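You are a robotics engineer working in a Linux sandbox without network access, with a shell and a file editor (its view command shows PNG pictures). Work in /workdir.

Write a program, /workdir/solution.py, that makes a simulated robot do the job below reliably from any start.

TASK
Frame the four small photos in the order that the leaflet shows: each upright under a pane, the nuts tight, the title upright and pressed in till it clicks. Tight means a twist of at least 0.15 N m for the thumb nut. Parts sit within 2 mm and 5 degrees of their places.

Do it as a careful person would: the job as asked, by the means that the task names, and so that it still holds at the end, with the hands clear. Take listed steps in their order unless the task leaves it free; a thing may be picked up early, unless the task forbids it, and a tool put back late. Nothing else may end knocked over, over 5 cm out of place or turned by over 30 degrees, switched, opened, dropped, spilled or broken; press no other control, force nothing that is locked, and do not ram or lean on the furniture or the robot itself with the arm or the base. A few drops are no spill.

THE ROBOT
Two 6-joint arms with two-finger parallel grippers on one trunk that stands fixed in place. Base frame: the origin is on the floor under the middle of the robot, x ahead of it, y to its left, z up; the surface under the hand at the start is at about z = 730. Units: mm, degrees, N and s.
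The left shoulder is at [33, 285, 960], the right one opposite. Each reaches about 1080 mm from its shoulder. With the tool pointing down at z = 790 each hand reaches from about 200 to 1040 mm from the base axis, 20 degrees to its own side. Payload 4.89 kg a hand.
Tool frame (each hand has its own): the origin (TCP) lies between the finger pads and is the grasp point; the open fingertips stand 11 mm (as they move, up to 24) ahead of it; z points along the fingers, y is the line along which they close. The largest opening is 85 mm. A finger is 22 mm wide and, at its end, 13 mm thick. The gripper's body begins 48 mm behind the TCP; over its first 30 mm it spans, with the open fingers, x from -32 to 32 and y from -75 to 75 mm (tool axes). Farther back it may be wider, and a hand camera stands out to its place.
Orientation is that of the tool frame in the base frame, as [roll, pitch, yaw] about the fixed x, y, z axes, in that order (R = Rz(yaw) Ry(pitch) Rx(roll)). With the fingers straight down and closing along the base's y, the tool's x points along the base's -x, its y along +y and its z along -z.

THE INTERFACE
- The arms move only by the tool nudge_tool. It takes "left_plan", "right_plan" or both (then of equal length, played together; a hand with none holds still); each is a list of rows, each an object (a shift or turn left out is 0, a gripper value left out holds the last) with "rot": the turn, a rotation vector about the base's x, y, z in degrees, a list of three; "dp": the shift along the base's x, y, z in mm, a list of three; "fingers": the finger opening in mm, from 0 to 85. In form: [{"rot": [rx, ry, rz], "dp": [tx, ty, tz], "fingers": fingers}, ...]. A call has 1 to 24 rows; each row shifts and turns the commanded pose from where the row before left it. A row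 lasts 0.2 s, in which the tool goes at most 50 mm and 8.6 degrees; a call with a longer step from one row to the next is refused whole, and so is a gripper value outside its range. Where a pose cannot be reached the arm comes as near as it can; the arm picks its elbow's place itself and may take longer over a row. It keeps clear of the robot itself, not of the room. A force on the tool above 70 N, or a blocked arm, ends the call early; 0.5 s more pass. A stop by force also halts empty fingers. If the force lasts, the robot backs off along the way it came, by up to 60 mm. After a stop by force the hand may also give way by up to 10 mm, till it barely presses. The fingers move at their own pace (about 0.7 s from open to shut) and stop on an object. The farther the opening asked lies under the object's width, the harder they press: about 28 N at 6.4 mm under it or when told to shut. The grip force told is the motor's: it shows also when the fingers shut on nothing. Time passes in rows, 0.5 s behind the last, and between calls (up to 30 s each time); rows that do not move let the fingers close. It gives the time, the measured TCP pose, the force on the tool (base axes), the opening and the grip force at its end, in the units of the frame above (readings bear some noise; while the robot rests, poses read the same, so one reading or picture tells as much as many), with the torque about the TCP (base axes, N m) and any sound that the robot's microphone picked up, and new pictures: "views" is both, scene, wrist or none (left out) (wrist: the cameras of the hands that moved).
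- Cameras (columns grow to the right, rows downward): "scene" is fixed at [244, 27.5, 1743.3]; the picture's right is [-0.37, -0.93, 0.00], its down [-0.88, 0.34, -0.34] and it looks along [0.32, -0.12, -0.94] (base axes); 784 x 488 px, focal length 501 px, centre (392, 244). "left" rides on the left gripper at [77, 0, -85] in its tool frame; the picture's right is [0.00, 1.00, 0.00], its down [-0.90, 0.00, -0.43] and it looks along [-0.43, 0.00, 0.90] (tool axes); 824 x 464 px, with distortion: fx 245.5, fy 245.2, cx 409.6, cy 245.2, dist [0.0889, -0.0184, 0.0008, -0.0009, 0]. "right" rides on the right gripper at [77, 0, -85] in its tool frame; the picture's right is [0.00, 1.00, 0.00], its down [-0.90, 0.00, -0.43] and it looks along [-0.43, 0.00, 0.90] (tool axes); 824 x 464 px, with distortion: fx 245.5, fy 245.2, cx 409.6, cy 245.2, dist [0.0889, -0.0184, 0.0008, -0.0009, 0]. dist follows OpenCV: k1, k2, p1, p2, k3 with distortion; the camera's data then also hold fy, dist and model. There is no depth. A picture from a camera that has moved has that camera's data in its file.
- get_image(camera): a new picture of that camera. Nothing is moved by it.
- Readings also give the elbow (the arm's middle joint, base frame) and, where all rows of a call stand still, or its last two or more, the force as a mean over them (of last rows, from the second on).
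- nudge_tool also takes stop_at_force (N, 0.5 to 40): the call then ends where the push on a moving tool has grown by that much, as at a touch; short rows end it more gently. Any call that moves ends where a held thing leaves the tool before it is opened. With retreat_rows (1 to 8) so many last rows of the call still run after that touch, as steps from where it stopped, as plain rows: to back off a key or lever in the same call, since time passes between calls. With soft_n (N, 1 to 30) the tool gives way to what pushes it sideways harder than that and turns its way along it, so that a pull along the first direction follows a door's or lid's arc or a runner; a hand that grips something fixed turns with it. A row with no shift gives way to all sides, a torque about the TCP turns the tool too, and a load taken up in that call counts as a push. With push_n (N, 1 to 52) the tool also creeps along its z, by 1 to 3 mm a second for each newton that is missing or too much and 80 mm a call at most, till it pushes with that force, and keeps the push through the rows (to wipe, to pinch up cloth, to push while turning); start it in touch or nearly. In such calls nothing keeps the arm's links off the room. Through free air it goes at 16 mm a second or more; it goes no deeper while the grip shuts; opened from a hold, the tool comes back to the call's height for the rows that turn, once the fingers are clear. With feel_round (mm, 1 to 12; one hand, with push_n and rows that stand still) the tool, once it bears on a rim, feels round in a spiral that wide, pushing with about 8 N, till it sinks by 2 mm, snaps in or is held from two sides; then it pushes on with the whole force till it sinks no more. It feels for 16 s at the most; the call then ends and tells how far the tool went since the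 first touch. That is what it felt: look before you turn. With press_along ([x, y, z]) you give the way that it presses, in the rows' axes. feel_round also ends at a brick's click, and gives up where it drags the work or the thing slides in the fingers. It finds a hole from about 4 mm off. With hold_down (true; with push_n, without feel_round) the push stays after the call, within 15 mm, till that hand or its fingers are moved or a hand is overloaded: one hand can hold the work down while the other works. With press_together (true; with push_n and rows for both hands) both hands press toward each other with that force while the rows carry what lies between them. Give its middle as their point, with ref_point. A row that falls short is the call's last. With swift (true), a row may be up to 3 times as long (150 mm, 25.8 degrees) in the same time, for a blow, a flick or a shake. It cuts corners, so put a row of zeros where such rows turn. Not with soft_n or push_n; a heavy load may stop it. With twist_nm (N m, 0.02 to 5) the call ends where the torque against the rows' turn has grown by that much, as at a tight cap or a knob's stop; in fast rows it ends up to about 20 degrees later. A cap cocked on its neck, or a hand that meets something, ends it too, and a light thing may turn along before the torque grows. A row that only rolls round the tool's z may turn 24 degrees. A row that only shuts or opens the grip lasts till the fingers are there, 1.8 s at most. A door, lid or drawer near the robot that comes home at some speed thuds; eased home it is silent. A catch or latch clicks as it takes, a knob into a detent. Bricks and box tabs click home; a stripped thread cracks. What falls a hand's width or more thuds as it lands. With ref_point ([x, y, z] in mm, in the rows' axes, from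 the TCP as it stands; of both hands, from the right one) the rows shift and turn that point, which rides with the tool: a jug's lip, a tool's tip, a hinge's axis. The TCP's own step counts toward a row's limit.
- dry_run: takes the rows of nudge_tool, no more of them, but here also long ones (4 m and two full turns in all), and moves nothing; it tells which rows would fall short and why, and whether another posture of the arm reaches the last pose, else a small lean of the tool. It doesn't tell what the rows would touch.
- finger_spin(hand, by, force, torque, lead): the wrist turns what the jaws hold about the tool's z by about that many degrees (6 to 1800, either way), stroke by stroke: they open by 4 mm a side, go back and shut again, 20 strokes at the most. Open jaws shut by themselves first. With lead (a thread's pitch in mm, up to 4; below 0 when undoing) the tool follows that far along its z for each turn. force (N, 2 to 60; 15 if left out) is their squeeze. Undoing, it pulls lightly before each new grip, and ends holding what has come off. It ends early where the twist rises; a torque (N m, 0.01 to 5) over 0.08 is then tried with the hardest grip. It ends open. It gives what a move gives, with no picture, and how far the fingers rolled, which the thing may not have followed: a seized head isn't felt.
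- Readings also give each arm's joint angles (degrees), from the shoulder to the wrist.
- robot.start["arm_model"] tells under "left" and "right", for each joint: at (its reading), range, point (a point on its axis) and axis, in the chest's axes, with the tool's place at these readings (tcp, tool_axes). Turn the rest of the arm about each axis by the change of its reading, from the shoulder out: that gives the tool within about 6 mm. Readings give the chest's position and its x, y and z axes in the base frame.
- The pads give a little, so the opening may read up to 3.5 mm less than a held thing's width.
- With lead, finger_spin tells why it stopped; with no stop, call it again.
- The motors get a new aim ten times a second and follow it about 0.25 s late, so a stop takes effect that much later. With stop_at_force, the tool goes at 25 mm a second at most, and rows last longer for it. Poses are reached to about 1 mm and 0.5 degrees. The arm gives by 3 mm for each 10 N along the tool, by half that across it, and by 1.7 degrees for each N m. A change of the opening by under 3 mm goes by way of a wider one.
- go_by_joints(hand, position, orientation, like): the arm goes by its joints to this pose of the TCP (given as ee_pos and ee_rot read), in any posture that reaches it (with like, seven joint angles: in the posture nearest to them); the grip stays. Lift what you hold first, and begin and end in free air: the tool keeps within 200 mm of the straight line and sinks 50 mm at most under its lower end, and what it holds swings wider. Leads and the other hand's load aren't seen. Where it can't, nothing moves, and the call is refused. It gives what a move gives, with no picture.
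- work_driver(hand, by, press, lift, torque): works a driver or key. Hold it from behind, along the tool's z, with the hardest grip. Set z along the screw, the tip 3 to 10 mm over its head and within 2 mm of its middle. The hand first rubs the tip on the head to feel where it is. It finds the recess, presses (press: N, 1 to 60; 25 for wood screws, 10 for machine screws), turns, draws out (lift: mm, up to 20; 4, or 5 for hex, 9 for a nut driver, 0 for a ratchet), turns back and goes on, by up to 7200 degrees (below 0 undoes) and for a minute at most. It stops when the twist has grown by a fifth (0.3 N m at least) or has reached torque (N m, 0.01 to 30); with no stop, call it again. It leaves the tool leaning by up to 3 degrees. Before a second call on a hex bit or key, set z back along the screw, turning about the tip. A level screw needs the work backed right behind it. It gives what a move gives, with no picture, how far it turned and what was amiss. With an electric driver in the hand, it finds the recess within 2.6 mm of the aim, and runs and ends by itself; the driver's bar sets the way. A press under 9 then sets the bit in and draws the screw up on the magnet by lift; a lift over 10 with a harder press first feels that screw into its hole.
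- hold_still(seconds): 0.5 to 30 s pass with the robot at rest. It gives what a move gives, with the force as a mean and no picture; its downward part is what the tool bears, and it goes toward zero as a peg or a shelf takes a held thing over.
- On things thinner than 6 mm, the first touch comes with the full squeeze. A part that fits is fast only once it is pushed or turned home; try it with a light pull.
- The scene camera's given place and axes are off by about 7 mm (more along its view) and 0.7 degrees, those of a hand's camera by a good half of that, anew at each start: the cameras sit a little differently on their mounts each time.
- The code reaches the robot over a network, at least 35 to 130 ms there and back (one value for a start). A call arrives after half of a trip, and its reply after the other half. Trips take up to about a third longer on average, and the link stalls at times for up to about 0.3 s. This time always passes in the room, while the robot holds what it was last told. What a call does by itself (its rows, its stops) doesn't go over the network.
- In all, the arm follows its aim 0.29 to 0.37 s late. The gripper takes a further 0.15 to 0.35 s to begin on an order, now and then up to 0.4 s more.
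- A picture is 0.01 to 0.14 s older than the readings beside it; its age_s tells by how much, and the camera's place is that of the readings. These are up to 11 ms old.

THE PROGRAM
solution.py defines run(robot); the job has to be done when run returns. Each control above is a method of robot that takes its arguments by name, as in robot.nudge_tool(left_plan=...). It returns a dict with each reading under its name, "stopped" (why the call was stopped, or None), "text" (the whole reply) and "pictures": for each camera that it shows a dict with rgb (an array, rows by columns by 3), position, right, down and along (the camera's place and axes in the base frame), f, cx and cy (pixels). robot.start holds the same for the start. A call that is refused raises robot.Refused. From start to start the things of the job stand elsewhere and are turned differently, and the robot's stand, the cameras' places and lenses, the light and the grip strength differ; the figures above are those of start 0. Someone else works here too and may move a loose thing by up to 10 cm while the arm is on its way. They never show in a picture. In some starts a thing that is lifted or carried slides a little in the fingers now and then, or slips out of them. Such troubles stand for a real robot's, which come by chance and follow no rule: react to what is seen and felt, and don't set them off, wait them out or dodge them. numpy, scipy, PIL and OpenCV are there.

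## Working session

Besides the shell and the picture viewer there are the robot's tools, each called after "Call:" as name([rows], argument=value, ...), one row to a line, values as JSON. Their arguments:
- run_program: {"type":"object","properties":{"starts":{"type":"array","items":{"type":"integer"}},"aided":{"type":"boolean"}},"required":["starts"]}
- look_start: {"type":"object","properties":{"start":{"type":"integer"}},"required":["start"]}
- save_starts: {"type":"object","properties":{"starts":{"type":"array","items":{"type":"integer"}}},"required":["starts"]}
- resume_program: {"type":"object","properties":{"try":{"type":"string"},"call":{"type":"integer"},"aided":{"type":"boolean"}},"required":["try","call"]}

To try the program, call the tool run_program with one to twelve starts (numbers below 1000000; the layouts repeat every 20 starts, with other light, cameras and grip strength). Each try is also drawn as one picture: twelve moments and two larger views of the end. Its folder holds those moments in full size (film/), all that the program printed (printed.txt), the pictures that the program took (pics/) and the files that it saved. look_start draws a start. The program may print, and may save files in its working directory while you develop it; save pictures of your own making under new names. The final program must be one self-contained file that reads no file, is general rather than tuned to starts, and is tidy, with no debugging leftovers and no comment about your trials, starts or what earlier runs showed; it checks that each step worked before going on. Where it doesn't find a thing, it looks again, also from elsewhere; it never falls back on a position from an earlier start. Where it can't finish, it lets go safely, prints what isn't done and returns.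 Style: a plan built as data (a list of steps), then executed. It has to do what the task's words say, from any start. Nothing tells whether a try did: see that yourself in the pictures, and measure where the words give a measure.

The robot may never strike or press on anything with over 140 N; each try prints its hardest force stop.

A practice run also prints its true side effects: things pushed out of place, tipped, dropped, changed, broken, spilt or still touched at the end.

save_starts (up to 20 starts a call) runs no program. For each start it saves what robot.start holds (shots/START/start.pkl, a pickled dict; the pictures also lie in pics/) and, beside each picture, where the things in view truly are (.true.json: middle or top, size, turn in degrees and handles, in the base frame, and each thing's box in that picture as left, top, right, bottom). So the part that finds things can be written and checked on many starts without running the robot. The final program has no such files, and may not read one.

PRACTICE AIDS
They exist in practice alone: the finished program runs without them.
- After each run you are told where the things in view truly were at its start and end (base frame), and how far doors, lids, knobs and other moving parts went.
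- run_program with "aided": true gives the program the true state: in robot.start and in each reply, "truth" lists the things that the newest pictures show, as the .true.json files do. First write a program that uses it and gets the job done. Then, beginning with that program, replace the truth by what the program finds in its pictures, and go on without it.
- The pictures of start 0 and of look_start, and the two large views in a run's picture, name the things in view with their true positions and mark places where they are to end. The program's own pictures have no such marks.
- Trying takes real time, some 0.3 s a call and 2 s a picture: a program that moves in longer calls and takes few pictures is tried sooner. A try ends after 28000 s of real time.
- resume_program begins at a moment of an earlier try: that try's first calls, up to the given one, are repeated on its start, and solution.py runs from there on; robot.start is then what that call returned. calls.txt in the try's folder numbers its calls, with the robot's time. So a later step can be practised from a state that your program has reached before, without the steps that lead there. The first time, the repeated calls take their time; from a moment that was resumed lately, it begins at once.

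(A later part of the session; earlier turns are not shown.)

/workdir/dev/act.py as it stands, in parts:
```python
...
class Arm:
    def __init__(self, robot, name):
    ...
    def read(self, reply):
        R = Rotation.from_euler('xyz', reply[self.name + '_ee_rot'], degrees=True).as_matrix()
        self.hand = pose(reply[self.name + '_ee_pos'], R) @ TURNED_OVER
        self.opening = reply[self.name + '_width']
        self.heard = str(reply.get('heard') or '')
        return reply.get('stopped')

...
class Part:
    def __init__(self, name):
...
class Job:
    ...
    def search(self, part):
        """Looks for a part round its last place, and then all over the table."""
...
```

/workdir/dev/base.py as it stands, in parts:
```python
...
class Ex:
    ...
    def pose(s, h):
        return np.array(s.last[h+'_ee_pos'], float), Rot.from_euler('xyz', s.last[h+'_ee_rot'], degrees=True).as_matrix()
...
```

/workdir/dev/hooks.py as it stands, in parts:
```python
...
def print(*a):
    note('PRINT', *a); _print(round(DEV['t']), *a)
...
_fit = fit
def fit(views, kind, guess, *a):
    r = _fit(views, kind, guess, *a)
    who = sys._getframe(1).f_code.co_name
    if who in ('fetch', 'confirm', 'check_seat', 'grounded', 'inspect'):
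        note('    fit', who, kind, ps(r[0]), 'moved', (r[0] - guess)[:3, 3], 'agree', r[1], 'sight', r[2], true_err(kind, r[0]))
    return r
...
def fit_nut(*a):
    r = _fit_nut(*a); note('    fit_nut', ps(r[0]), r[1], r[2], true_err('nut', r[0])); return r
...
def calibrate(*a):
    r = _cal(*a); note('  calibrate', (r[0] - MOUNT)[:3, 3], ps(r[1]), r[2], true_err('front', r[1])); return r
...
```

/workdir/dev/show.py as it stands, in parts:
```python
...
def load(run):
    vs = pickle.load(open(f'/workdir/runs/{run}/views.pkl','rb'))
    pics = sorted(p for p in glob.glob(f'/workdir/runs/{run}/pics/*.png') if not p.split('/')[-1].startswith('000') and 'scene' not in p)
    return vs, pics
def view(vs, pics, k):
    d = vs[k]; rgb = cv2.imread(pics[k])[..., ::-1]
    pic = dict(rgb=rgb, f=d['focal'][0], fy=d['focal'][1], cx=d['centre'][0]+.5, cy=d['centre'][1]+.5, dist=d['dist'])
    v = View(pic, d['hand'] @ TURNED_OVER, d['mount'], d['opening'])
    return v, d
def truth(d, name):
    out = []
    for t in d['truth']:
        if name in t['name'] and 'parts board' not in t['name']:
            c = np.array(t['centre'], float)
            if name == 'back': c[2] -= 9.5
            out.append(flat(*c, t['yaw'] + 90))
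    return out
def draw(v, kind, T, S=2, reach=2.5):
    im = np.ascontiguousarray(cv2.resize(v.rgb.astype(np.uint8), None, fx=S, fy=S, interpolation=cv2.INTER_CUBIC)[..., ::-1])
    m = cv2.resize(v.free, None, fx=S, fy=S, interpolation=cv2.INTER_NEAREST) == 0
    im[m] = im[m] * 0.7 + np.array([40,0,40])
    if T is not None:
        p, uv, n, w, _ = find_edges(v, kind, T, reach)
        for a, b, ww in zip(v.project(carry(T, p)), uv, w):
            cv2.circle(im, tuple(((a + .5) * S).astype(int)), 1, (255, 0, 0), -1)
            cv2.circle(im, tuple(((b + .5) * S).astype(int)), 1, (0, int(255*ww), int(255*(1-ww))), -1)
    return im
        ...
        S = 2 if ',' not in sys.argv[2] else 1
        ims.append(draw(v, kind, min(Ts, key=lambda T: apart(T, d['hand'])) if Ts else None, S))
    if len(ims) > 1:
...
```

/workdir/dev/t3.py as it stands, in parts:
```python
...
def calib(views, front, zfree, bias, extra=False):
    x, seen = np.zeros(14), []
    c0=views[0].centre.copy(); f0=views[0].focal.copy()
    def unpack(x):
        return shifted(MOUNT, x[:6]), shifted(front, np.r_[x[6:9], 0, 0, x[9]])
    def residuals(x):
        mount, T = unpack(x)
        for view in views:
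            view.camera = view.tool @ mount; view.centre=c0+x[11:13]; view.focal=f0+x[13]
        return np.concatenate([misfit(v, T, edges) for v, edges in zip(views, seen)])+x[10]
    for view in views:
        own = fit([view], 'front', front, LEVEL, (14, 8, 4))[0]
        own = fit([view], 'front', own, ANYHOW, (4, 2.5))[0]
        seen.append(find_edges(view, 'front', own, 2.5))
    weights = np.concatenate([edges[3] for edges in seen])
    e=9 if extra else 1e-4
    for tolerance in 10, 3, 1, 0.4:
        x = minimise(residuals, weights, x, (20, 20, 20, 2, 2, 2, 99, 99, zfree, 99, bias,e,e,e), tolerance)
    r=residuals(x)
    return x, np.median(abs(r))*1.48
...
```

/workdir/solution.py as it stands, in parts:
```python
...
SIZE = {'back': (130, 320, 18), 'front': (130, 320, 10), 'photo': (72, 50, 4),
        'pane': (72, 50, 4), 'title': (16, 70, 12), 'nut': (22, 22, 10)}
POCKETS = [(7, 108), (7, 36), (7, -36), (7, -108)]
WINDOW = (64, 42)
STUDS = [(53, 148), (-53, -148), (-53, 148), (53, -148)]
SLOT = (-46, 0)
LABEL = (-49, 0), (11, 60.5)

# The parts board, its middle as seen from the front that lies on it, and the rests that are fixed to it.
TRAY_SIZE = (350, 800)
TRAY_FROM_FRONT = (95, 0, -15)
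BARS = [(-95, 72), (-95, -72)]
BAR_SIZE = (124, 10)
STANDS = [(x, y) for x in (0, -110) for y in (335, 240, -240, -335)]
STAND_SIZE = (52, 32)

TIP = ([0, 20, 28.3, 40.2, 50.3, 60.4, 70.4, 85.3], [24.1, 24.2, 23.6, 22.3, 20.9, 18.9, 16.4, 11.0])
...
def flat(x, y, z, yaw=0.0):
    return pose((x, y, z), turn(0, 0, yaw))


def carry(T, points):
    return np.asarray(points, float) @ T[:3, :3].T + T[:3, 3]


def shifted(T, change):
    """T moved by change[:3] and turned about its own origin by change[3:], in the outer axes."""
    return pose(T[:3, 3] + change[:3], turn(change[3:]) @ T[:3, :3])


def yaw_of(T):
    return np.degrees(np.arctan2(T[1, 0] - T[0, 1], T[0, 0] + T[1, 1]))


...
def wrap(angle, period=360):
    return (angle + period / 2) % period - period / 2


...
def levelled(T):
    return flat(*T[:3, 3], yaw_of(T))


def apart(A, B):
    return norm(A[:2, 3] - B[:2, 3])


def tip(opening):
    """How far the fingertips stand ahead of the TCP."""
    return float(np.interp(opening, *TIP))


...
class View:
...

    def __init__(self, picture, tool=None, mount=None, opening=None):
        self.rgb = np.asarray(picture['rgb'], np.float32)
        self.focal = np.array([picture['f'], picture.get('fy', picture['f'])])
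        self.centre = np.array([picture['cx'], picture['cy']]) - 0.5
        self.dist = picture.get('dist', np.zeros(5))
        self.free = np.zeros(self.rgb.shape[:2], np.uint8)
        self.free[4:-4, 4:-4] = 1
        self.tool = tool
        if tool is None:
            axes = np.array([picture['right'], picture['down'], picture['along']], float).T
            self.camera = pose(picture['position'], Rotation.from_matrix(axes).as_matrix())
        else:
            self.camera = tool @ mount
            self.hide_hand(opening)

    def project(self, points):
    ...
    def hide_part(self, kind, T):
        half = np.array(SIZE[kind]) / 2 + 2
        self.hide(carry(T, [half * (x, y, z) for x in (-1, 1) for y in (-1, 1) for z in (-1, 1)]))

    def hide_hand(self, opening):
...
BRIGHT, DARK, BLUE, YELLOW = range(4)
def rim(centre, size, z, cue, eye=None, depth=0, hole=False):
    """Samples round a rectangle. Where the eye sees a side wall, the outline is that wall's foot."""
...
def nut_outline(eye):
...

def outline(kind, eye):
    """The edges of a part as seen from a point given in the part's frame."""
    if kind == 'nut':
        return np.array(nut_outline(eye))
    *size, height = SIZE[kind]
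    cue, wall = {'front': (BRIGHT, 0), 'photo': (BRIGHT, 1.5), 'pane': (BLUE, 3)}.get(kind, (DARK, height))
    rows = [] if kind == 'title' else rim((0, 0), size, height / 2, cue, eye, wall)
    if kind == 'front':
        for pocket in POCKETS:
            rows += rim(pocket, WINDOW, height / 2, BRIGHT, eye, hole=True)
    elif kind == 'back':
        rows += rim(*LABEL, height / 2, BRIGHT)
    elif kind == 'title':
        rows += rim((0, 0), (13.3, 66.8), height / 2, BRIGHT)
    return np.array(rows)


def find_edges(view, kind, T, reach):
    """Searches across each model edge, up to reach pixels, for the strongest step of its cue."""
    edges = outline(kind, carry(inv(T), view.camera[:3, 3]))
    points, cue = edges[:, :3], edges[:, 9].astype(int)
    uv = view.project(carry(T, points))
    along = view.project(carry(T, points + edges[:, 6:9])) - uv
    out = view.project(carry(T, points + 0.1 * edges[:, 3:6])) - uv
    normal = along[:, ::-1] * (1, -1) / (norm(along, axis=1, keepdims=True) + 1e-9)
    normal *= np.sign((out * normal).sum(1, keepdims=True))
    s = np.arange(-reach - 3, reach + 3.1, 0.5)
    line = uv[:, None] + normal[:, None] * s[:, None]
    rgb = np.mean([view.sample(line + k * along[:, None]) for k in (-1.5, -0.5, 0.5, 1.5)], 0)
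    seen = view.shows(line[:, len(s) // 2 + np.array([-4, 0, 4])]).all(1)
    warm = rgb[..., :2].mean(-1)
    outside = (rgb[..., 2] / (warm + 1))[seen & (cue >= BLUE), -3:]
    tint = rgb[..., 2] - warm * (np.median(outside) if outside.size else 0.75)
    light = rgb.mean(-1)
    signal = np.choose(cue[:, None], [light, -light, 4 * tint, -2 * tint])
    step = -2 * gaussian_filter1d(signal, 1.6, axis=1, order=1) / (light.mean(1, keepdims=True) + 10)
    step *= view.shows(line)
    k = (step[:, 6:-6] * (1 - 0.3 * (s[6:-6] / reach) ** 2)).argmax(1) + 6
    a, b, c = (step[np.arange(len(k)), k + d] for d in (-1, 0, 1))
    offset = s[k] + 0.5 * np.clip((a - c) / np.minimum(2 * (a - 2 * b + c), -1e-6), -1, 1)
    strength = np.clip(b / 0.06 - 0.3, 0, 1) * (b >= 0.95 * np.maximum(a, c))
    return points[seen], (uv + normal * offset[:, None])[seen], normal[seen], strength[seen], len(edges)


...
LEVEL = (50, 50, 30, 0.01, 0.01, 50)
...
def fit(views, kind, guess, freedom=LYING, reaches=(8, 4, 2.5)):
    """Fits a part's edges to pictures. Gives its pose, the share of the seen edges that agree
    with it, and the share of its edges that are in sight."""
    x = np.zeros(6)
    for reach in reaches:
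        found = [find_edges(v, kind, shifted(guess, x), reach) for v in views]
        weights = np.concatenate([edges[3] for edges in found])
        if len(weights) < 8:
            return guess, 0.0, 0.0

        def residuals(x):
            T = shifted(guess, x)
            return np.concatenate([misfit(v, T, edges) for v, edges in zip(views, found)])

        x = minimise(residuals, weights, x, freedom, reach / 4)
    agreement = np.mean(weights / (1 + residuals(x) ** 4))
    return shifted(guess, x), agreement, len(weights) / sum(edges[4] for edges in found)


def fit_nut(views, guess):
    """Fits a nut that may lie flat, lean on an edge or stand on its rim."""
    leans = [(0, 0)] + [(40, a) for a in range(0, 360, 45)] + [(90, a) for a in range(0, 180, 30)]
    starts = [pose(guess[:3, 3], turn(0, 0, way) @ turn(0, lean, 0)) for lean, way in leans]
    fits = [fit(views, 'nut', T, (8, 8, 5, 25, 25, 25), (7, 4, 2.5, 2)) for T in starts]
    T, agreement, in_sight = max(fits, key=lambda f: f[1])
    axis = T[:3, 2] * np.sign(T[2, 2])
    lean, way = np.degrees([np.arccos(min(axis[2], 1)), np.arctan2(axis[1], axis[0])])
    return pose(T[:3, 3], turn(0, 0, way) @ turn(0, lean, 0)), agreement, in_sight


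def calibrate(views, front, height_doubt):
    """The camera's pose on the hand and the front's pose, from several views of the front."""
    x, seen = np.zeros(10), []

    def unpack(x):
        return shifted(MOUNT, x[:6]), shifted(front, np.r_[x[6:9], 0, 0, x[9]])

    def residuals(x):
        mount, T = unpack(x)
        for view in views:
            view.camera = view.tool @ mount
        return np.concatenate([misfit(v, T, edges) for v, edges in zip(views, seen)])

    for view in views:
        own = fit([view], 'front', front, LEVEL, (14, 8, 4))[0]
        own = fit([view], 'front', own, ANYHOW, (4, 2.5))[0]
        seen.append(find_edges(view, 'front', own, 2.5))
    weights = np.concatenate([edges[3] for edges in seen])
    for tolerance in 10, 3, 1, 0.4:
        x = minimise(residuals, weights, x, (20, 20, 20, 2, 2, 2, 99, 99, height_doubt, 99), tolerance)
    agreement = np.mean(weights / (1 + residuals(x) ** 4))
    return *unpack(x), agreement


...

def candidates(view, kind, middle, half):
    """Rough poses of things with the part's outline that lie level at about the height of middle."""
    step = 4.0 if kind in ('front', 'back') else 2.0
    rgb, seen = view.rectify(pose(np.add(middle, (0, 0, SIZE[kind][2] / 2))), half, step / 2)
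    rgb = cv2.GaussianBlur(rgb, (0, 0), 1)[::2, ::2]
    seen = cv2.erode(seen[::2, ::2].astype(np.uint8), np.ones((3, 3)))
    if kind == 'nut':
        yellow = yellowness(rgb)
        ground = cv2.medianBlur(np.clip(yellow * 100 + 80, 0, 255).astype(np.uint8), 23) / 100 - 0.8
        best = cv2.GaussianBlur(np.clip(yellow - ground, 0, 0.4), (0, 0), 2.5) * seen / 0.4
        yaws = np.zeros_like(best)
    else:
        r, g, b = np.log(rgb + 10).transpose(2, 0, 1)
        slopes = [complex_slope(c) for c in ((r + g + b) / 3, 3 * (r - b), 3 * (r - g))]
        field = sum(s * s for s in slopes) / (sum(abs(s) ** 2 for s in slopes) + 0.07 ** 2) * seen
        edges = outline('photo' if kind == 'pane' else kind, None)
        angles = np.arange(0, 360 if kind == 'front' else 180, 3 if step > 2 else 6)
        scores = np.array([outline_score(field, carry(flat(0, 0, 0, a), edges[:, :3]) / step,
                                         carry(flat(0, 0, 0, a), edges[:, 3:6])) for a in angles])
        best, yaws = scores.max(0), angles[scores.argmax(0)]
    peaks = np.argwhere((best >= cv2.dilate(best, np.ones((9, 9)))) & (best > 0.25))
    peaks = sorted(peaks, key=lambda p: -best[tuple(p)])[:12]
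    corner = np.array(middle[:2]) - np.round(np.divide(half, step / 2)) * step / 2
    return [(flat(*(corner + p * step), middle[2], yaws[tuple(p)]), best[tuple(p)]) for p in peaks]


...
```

View /tmp/v.png

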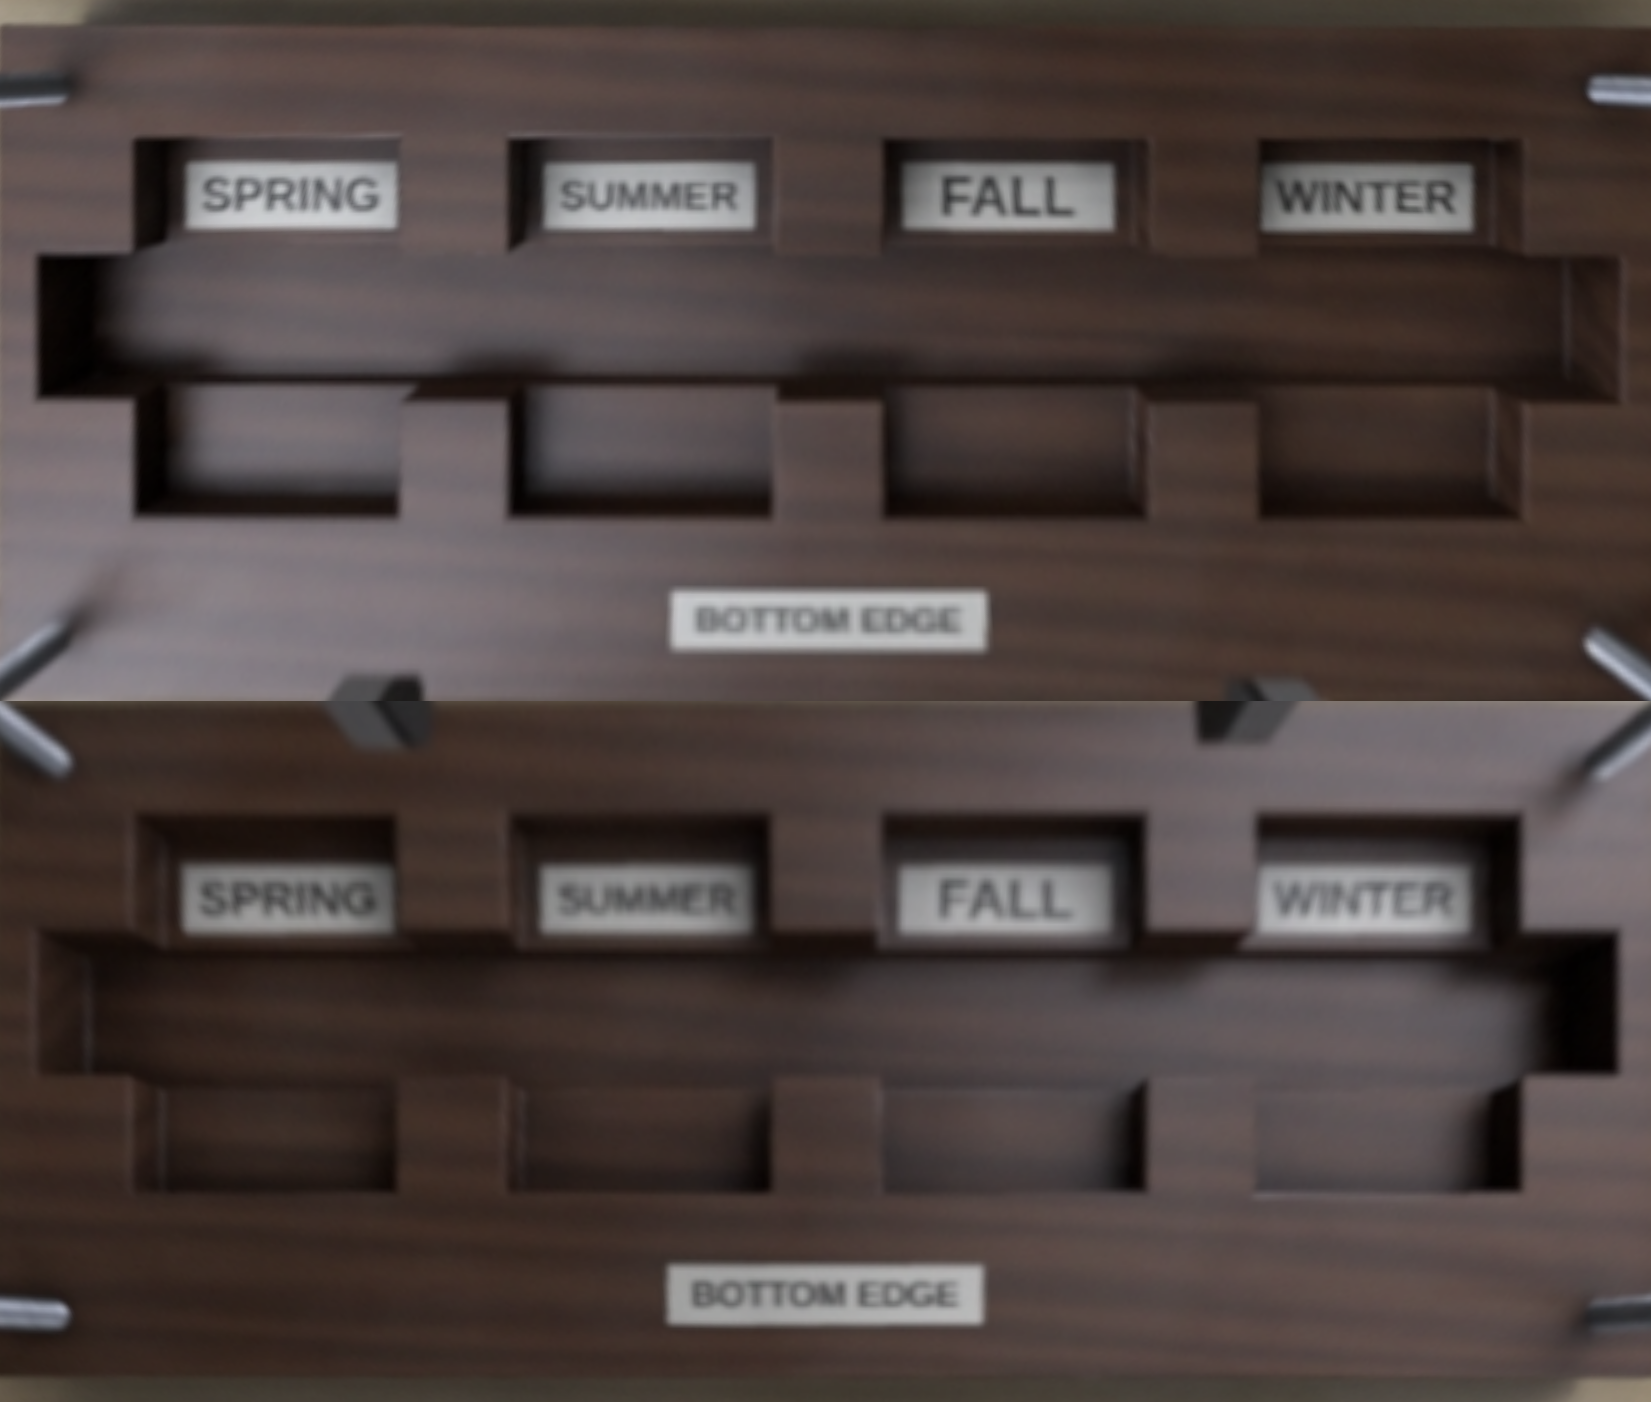

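```bash
cd /workdir/dev; cp see.py see_v1.py; cp act.py act_v1.py; python - <<'EOF'
import re
s = open('see.py').read()
s = s.replace("""WINDOW = (64, 42)
STUDS""", """POCKET = (72.8, 50.8)
CHANNEL = (7, 0), (28, 300)
WINDOW = (64, 42)
STUDS""")
s = s.replace("""LABEL = (-49, 0), (11, 60.5)
""", """LABEL = (-49, 0), (11, 60.5)
SEASON_LABEL = 30.5, (13.8, 42)

# What a part shows from above, as rectangles (middle, size, height) of which the later lie over the earlier.
RELIEF = {kind: [((0, 0), size[:2], size[2] / 2)] for kind, size in SIZE.items()}
RELIEF['back'] += [*[(p, POCKET, 1) for p in POCKETS], (*CHANNEL, -4), *[(s, (7, 7), 28) for s in STUDS]]
RELIEF['front'] += [*[(p, WINDOW, -99) for p in POCKETS], (SLOT, SIZE['title'][:2], 0)]
""")
s = s.replace("""# The parts board, its middle as seen from the front that lies on it, and the rests that are fixed to it.
TRAY_SIZE = (350, 800)
TRAY_FROM_FRONT = (95, 0, -15)
BARS = [(-95, 72), (-95, -72)]
BAR_SIZE = (124, 10)
STANDS = [(x, y) for x in (0, -110) for y in (335, 240, -240, -335)]
STAND_SIZE = (52, 32)
""", """# The parts board with the rests that are fixed to it, and its middle as seen from the front that lies on it.
TRAY_SIZE = (350, 800)
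TRAY_RELIEF = [((0, 0), (9999, 9999), -9), ((0, 0), TRAY_SIZE, 0), *[((-95, y), (124, 10), 10) for y in (72, -72)],
               *[((x, y), (52, 32), 10) for x in (0, -110) for y in (335, 240, -240, -335)]]
TRAY_FROM_FRONT = (95, 0, -15)
""")
s = s.replace("""def tip(opening):""", """def inside(points, middle, size):
    return (np.abs(points[..., :2] - middle) < np.divide(size[:2], 2)).all(-1)


def heights(points, T, relief):
    \"\"\"The height over each point of a relief that lies at T.\"\"\"
    local = carry(inv(levelled(T)), points)
    z = np.full(local.shape[:-1], -99.0)
    for middle, size, top in relief:
        z[inside(local, middle, size)] = top
    return T[2, 3] + z


def tip(opening):""")
old = s[s.index("def outline(kind, eye):"):s.index("def find_edges")]
new = '''def pocket_marks(eye, filled):
    """The edges of the photos in the first pockets, and of the labels in the others, that the walls leave in sight."""
    rows = []
    for index, pocket in enumerate(POCKETS):
        marks = np.array(rim(pocket, SIZE['photo'][:2], 5, BRIGHT) if index < filled else
                         rim((SEASON_LABEL[0], pocket[1]), SEASON_LABEL[1], 1, BRIGHT))
        if eye is not None:
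            beside = marks[:, :3] + marks[:, 3:6] * (0.2 if index < filled else 1.5)
            mouth = beside + (eye - beside) * (9 - beside[:, 2:]) / (eye[2] - beside[:, 2:])
            marks = marks[inside(mouth, pocket, POCKET) | inside(mouth, *CHANNEL)]
        rows += marks.tolist()
    return rows


def outline(part, eye=None):
    """The edges of a part as seen from a point given in the part's frame."""
    *size, height = SIZE[part.kind]
    top = height / 2
    if part.kind == 'nut':
        rows = nut_outline(eye)
    elif part.kind == 'title':
        rows = rim((0, 0), (13.3, 66.8), top, BRIGHT)
    elif part.kind == 'photo':
        rows = rim((0, 0), size, top, BRIGHT, eye, 1.5)
    elif part.kind == 'pane':
        rows = rim((0, 0), size, top, BLUE, eye, 3)
    elif part.kind == 'front':
        rows = rim((0, 0), size, top, BRIGHT, eye)
        rows += [row for pocket in POCKETS for row in rim(pocket, WINDOW, top, BRIGHT, eye, hole=True)]
    else:
        rows = rim((0, 0), size, top, DARK, eye, height)[::1 if eye is None else 3]
        rows += rim(*LABEL, top, BRIGHT) + pocket_marks(eye, part.filled)
    return np.array(rows)


'''
s = s.replace(old, new)
s = s.replace("def find_edges(view, kind, T, reach):", "def find_edges(view, part, T, reach):").replace("edges = outline(kind, carry", "edges = outline(part, carry")
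s = s.replace("def fit(views, kind, guess,", "def fit(views, part, guess,").replace("find_edges(v, kind, shifted", "find_edges(v, part, shifted")
s = s.replace("def fit_nut(views, guess):", "def fit_nut(views, nut, guess):").replace("fit(views, 'nut', T,", "fit(views, nut, T,")
s = s.replace("def calibrate(views, front, height_doubt):", "def calibrate(views, front, guess, height_doubt):").replace("shifted(front, np.r_", "shifted(guess, np.r_")
s = s.replace("fit([view], 'front', front, LEVEL", "fit([view], front, guess, LEVEL").replace("fit([view], 'front', own", "fit([view], front, own").replace("find_edges(view, 'front', own", "find_edges(view, front, own")
s = s.replace('''def candidates(view, kind, middle, half):
    """Rough poses of things with the part's outline that lie level at about the height of middle."""
''', '''def candidates(view, part, middle, half):
    """Rough poses of things with the part's outline that lie level at about the height of middle."""
    kind = part.kind
''')
s = s.replace("edges = outline('photo' if kind == 'pane' else kind, None)", "edges = outline(part)")
s = s.replace("angles = np.arange(0, 360 if kind == 'front' else 180, 3 if step > 2 else 6)", "angles = np.arange(0, 360, 3) if step > 2 else np.arange(0, 180, 6)")
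s = s.replace('''    def __init__(self, picture, tool=None, mount=None, opening=None):''', '''    def __init__(self, picture, tool, mount, opening):''')
s = s.replace('''        self.tool = tool
        if tool is None:
            axes = np.array([picture['right'], picture['down'], picture['along']], float).T
            self.camera = pose(picture['position'], Rotation.from_matrix(axes).as_matrix())
        else:
            self.camera = tool @ mount
            self.hide_hand(opening)
''', '''        self.tool, self.camera = tool, tool @ mount
        self.hide_hand(opening)
''')
open('see.py','w').write(s)
s = open('show.py').read()
s = s.replace("def draw(v, kind, T, S=2, reach=2.5):", "class P:\n    def __init__(s, kind, filled=0): s.kind = kind; s.filled = filled; s.name = kind\ndef draw(v, kind, T, S=2, reach=2.5, filled=0):").replace("find_edges(v, kind, T, reach)", "find_edges(v, P(kind, filled), T, reach)")
s = s.replace("if Ts else None, S))", "if Ts else None, S, filled=d.get('filled', 0)))")
open('show.py','w').write(s)
EOF
cat > /tmp/r.py <<'EOF'
import sys; sys.path.insert(0,'/workdir/dev')
from show import *
np.set_printoptions(precision=1, suppress=True)
for run,ks in (('010_start5',(6,7,12,13,14,20,25)),('010_start0',(1,6,7,12,13,14,17)),('010_start12',(1,7,12,13,14,17,29))):
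    vs,pics=load(run)
    for k in ks:
        v,d=view(vs,pics,k); T=truth(vs[14],'back')[0]; T[2,3]=748
        if d['held']: v.hide_part('photo', d['hand']@d['held'][1])
        F,a,s=fit([v],P('back'),shifted(T,np.array([2,-2,0,0,0,1.])))
        G,b,_=fit([v],P('back'),T@flat(-98,0,0,180))
        H,c,_=fit([v],P('back'),T@flat(0,72,0,0))
        c0=candidates(v,P('back'),(*d['hand'][:2,3],748),(230,300))
        print(run,k,(F-T)[:3,3],round(wrap(yaw_of(F)-yaw_of(T)),2),round(a,2),round(s,2),'false',round(b,2),round(c,2),[(round(apart(U,T)),round(wrap(yaw_of(U)-yaw_of(T))),round(float(q),2)) for U,q in c0[:3]])
EOF
python /tmp/r.py
```

```text
010_start5 6 [0.5 0.1 0. ] 0.17 0.8 0.79 false 0.33 0.44 [(323, -180, 0.34)]
010_start5 7 [-2.8 -2.3 -0. ] -0.07 0.83 0.75 false 0.28 0.44 [(7, 0, 0.53), (232, -180, 0.48), (90, -180, 0.41)]
010_start5 12 [-0.   0.4  0. ] -0.0 0.83 1.0 false 0.34 0.46 [(2, 0, 0.68), (63, -180, 0.42), (77, -3, 0.42)]
010_start5 13 [-0.3  0.5 -0. ] -0.13 0.8 1.0 false 0.29 0.44 [(2, 0, 0.71), (70, -3, 0.42), (43, 0, 0.42)]
010_start5 14 [-0.2  0.6 -0. ] -0.12 0.8 0.97 false 0.37 0.46 [(2, 0, 0.66), (71, 0, 0.42), (41, 0, 0.37)]
010_start5 20 [-0.9  0.3 -0. ] 0.03 0.87 0.94 false 0.34 0.61 [(234, -180, 0.66), (6, 0, 0.6), (79, -180, 0.43)]
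010_start5 25 [-0.3  0.5 -0. ] -0.14 0.86 0.99 false 0.34 0.5 [(3, 0, 0.72), (66, -180, 0.44), (86, -180, 0.43)]
010_start0 1 [-1.6 -5.9  0. ] -0.26 0.74 0.82 false 0.29 0.38 [(182, 0, 0.42), (18, 0, 0.37), (50, -180, 0.37)]
010_start0 6 [ 0.5  1.  -0. ] 0.05 0.84 0.69 false 0.4 0.51 [(6, 3, 0.37), (65, -177, 0.34), (100, -177, 0.32)]
010_start0 7 [-7.5 -2.1 -0. ] 0.6 0.59 0.85 false 0.35 0.39 [(178, 0, 0.48), (290, -3, 0.42), (15, 0, 0.4)]
010_start0 12 [ 0.4 -0.4 -0. ] -0.08 0.97 0.76 false 0.56 0.76 [(8, -3, 0.38), (116, -180, 0.37), (63, 177, 0.37)]
010_start0 13 [ 0.3 -0.1 -0. ] -0.0 0.87 1.0 false 0.34 0.5 [(3, 0, 0.73), (42, -180, 0.46), (58, -180, 0.45)]
010_start0 14 [-0.1 -0.1 -0. ] -0.04 0.88 0.97 false 0.66 0.5 [(3, 0, 0.66), (43, -180, 0.44), (57, -180, 0.43)]
010_start0 17 [ 0.4 -0.3 -0. ] 0.08 0.77 0.69 false 0.74 0.35 [(3, 3, 0.35), (66, 0, 0.26), (27, -180, 0.25)]
010_start12 1 [ 0.7  1.9 -0. ] 0.08 0.69 0.83 false 0.38 0.35 [(174, 0, 0.42), (19, 0, 0.38), (2, 3, 0.37)]
010_start12 7 [ 2.7 -7.4 -0. ] 0.08 0.71 0.81 false 0.36 0.44 [(167, 0, 0.47), (286, -3, 0.41), (229, -3, 0.38)]
010_start12 12 [ 0.6 -0.   0. ] 0.16 0.96 0.89 false 0.73 0.56 [(5, 0, 0.48), (66, 177, 0.36), (102, 177, 0.34)]
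010_start12 13 [ 0.   0.6 -0. ] 0.13 0.9 1.0 false 0.29 0.51 [(4, 0, 0.7), (43, -180, 0.47), (57, -180, 0.43)]
010_start12 14 [ 0.3  0.4 -0. ] 0.15 0.9 0.98 false 0.37 0.51 [(4, 0, 0.65), (43, -180, 0.44), (57, -180, 0.42)]
010_start12 17 [ 0.6  0.6 -0. ] 0.32 0.81 0.69 false 0.7 0.37 [(3, 0, 0.36), (60, -180, 0.3), (42, -180, 0.28)]
010_start12 29 [ 0.1  0.5 -0. ] 0.42 0.81 0.69 false 0.69 0.35 [(8, 3, 0.38), (48, -180, 0.31), (65, -180, 0.31)]
```

```bash
cd /workdir; python - <<'EOF'
import re, numpy as np
blocks=open('/tmp/all.txt').read().split('START ')[1:]
for b in blocks:
    L=b.split('\n'); n=L[0].split()[0]
    def get(name): return [(np.array(eval(re.search(r'\[.*?\]',l)[0])), float(l.split('] ')[2].split()[0]), int(l.split('] ')[2].split()[1])) for l in L[1:] if name in l]
    t=get('parts board')
    if not t: print(n,'no tray'); continue
    c,a,_=t[0]; a=np.radians(a+90); R=np.array([[np.cos(a),np.sin(a)],[-np.sin(a),np.cos(a)]])
    f=lambda p: tuple(int(v) for v in R@(p[:2]-c[:2]))
    print(n,c[:2].astype(int),round(np.degrees(a)),'nuts',[(*f(p),tl) for p,y,tl in get('nut')],'title',[(*f(p),tl) for p,y,tl in get('title')],'back',[(*f(p),int(y+90)) for p,y,tl in get('back')])
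EOF
```

```text
0 [625 -50] 0 nuts [(12, 409, 32), (72, 206, 0), (74, 301, 0), (174, 223, 0)] title [(100, -214, 0)] back [(82, 0, 0)]
1 [622  43] -1 nuts [(95, 274, 0), (141, 381, 0), (162, 202, 0), (179, 283, 43)] title [(178, -308, 19)] back [(82, 0, -1)]
2 [725 100] 0 nuts [(-181, 326, 40), (-163, 394, 0), (70, 408, 33), (96, 265, 0)] title [(159, -232, 0)] back [(82, 0, 0)]
3 [658   6] 0 nuts [(-126, 398, 0), (-21, 407, 36), (88, 278, 0), (112, 209, 0)] title [(90, -355, 0)] back [(111, -15, 2)]
4 [625   0] 0 nuts [(99, 405, 53), (143, 206, 0), (176, 408, 33), (252, 281, 0)] title [(149, -338, 0)] back [(82, 0, 0)]
5 [775   0] 0 nuts [(71, 97, 0), (100, 410, 29), (146, 408, 34), (199, 250, 0)] title [(138, -359, 0)] back [(118, -94, 180)]
6 [609  97] -1 nuts [(78, 397, 0), (103, 257, 0), (171, 247, 0), (193, 352, 0)] title [(108, -223, 0)] back [(82, 0, -1)]
7 [675 100] 0 nuts [(69, 243, 0), (127, 225, 0), (160, 286, 0), (174, 409, 31)] title [(141, -225, 0)] back [(119, 36, 182)]
8 [714  51] 0 nuts [(47, 396, 0), (122, 303, 0), (186, 182, 29), (186, 286, 30)] title [(133, -247, 0)] back [(82, 0, 0)]
9 [ 707 -102] 0 nuts [(44, 389, 0), (81, 286, 0), (88, 231, 0), (170, 342, 0)] title [(176, -330, 14)] back [(82, 0, 0)]
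10 [667 -41] 0 nuts [(-4, 399, 0), (77, 245, 0), (81, 291, 0), (185, 219, 35)] title [(159, -224, 0)] back [(82, -1, 0)]
11 [720   6] 1 nuts [(-172, 267, 0), (89, 209, 0), (152, 235, 0), (158, 299, 0)] title [(145, -301, 0)] back [(82, 0, 1)]
12 [623 -15] 0 nuts [(-187, 347, 90), (-17, 407, 36), (131, 356, 0), (182, -54, 39)] title [(162, -283, 0)] back [(82, 0, 0)]
13 no tray
14 [622 -17] -1 nuts [(-181, 302, 44), (-143, 398, 0), (164, 260, 0), (168, 195, 0)] title [(107, -378, 0)] back [(82, 0, -1)]
15 [725 -50] 0 nuts [(-180, 233, 53), (-140, 408, 33), (64, 311, 0), (141, 264, 0)] title [(-129, -395, 0)] back [(82, 0, 0)]
16 [576 -16] 1 nuts [(-179, 301, 36), (-115, 391, 0), (128, 369, 0), (156, 266, 0)] title [(164, -259, 0)] back [(82, 0, 1)]
17 [ 684 -105] 1 nuts [(-181, 275, 48), (-81, 392, 0), (97, 208, 0), (181, 353, 37)] title [(147, -312, 0)] back [(82, 0, 1)]
18 [727 -12] 1 nuts [(66, 299, 0), (88, 375, 0), (180, 173, 40), (185, 129, 90)] title [(104, -207, 0)] back [(82, 0, 1)]
19 no tray
```

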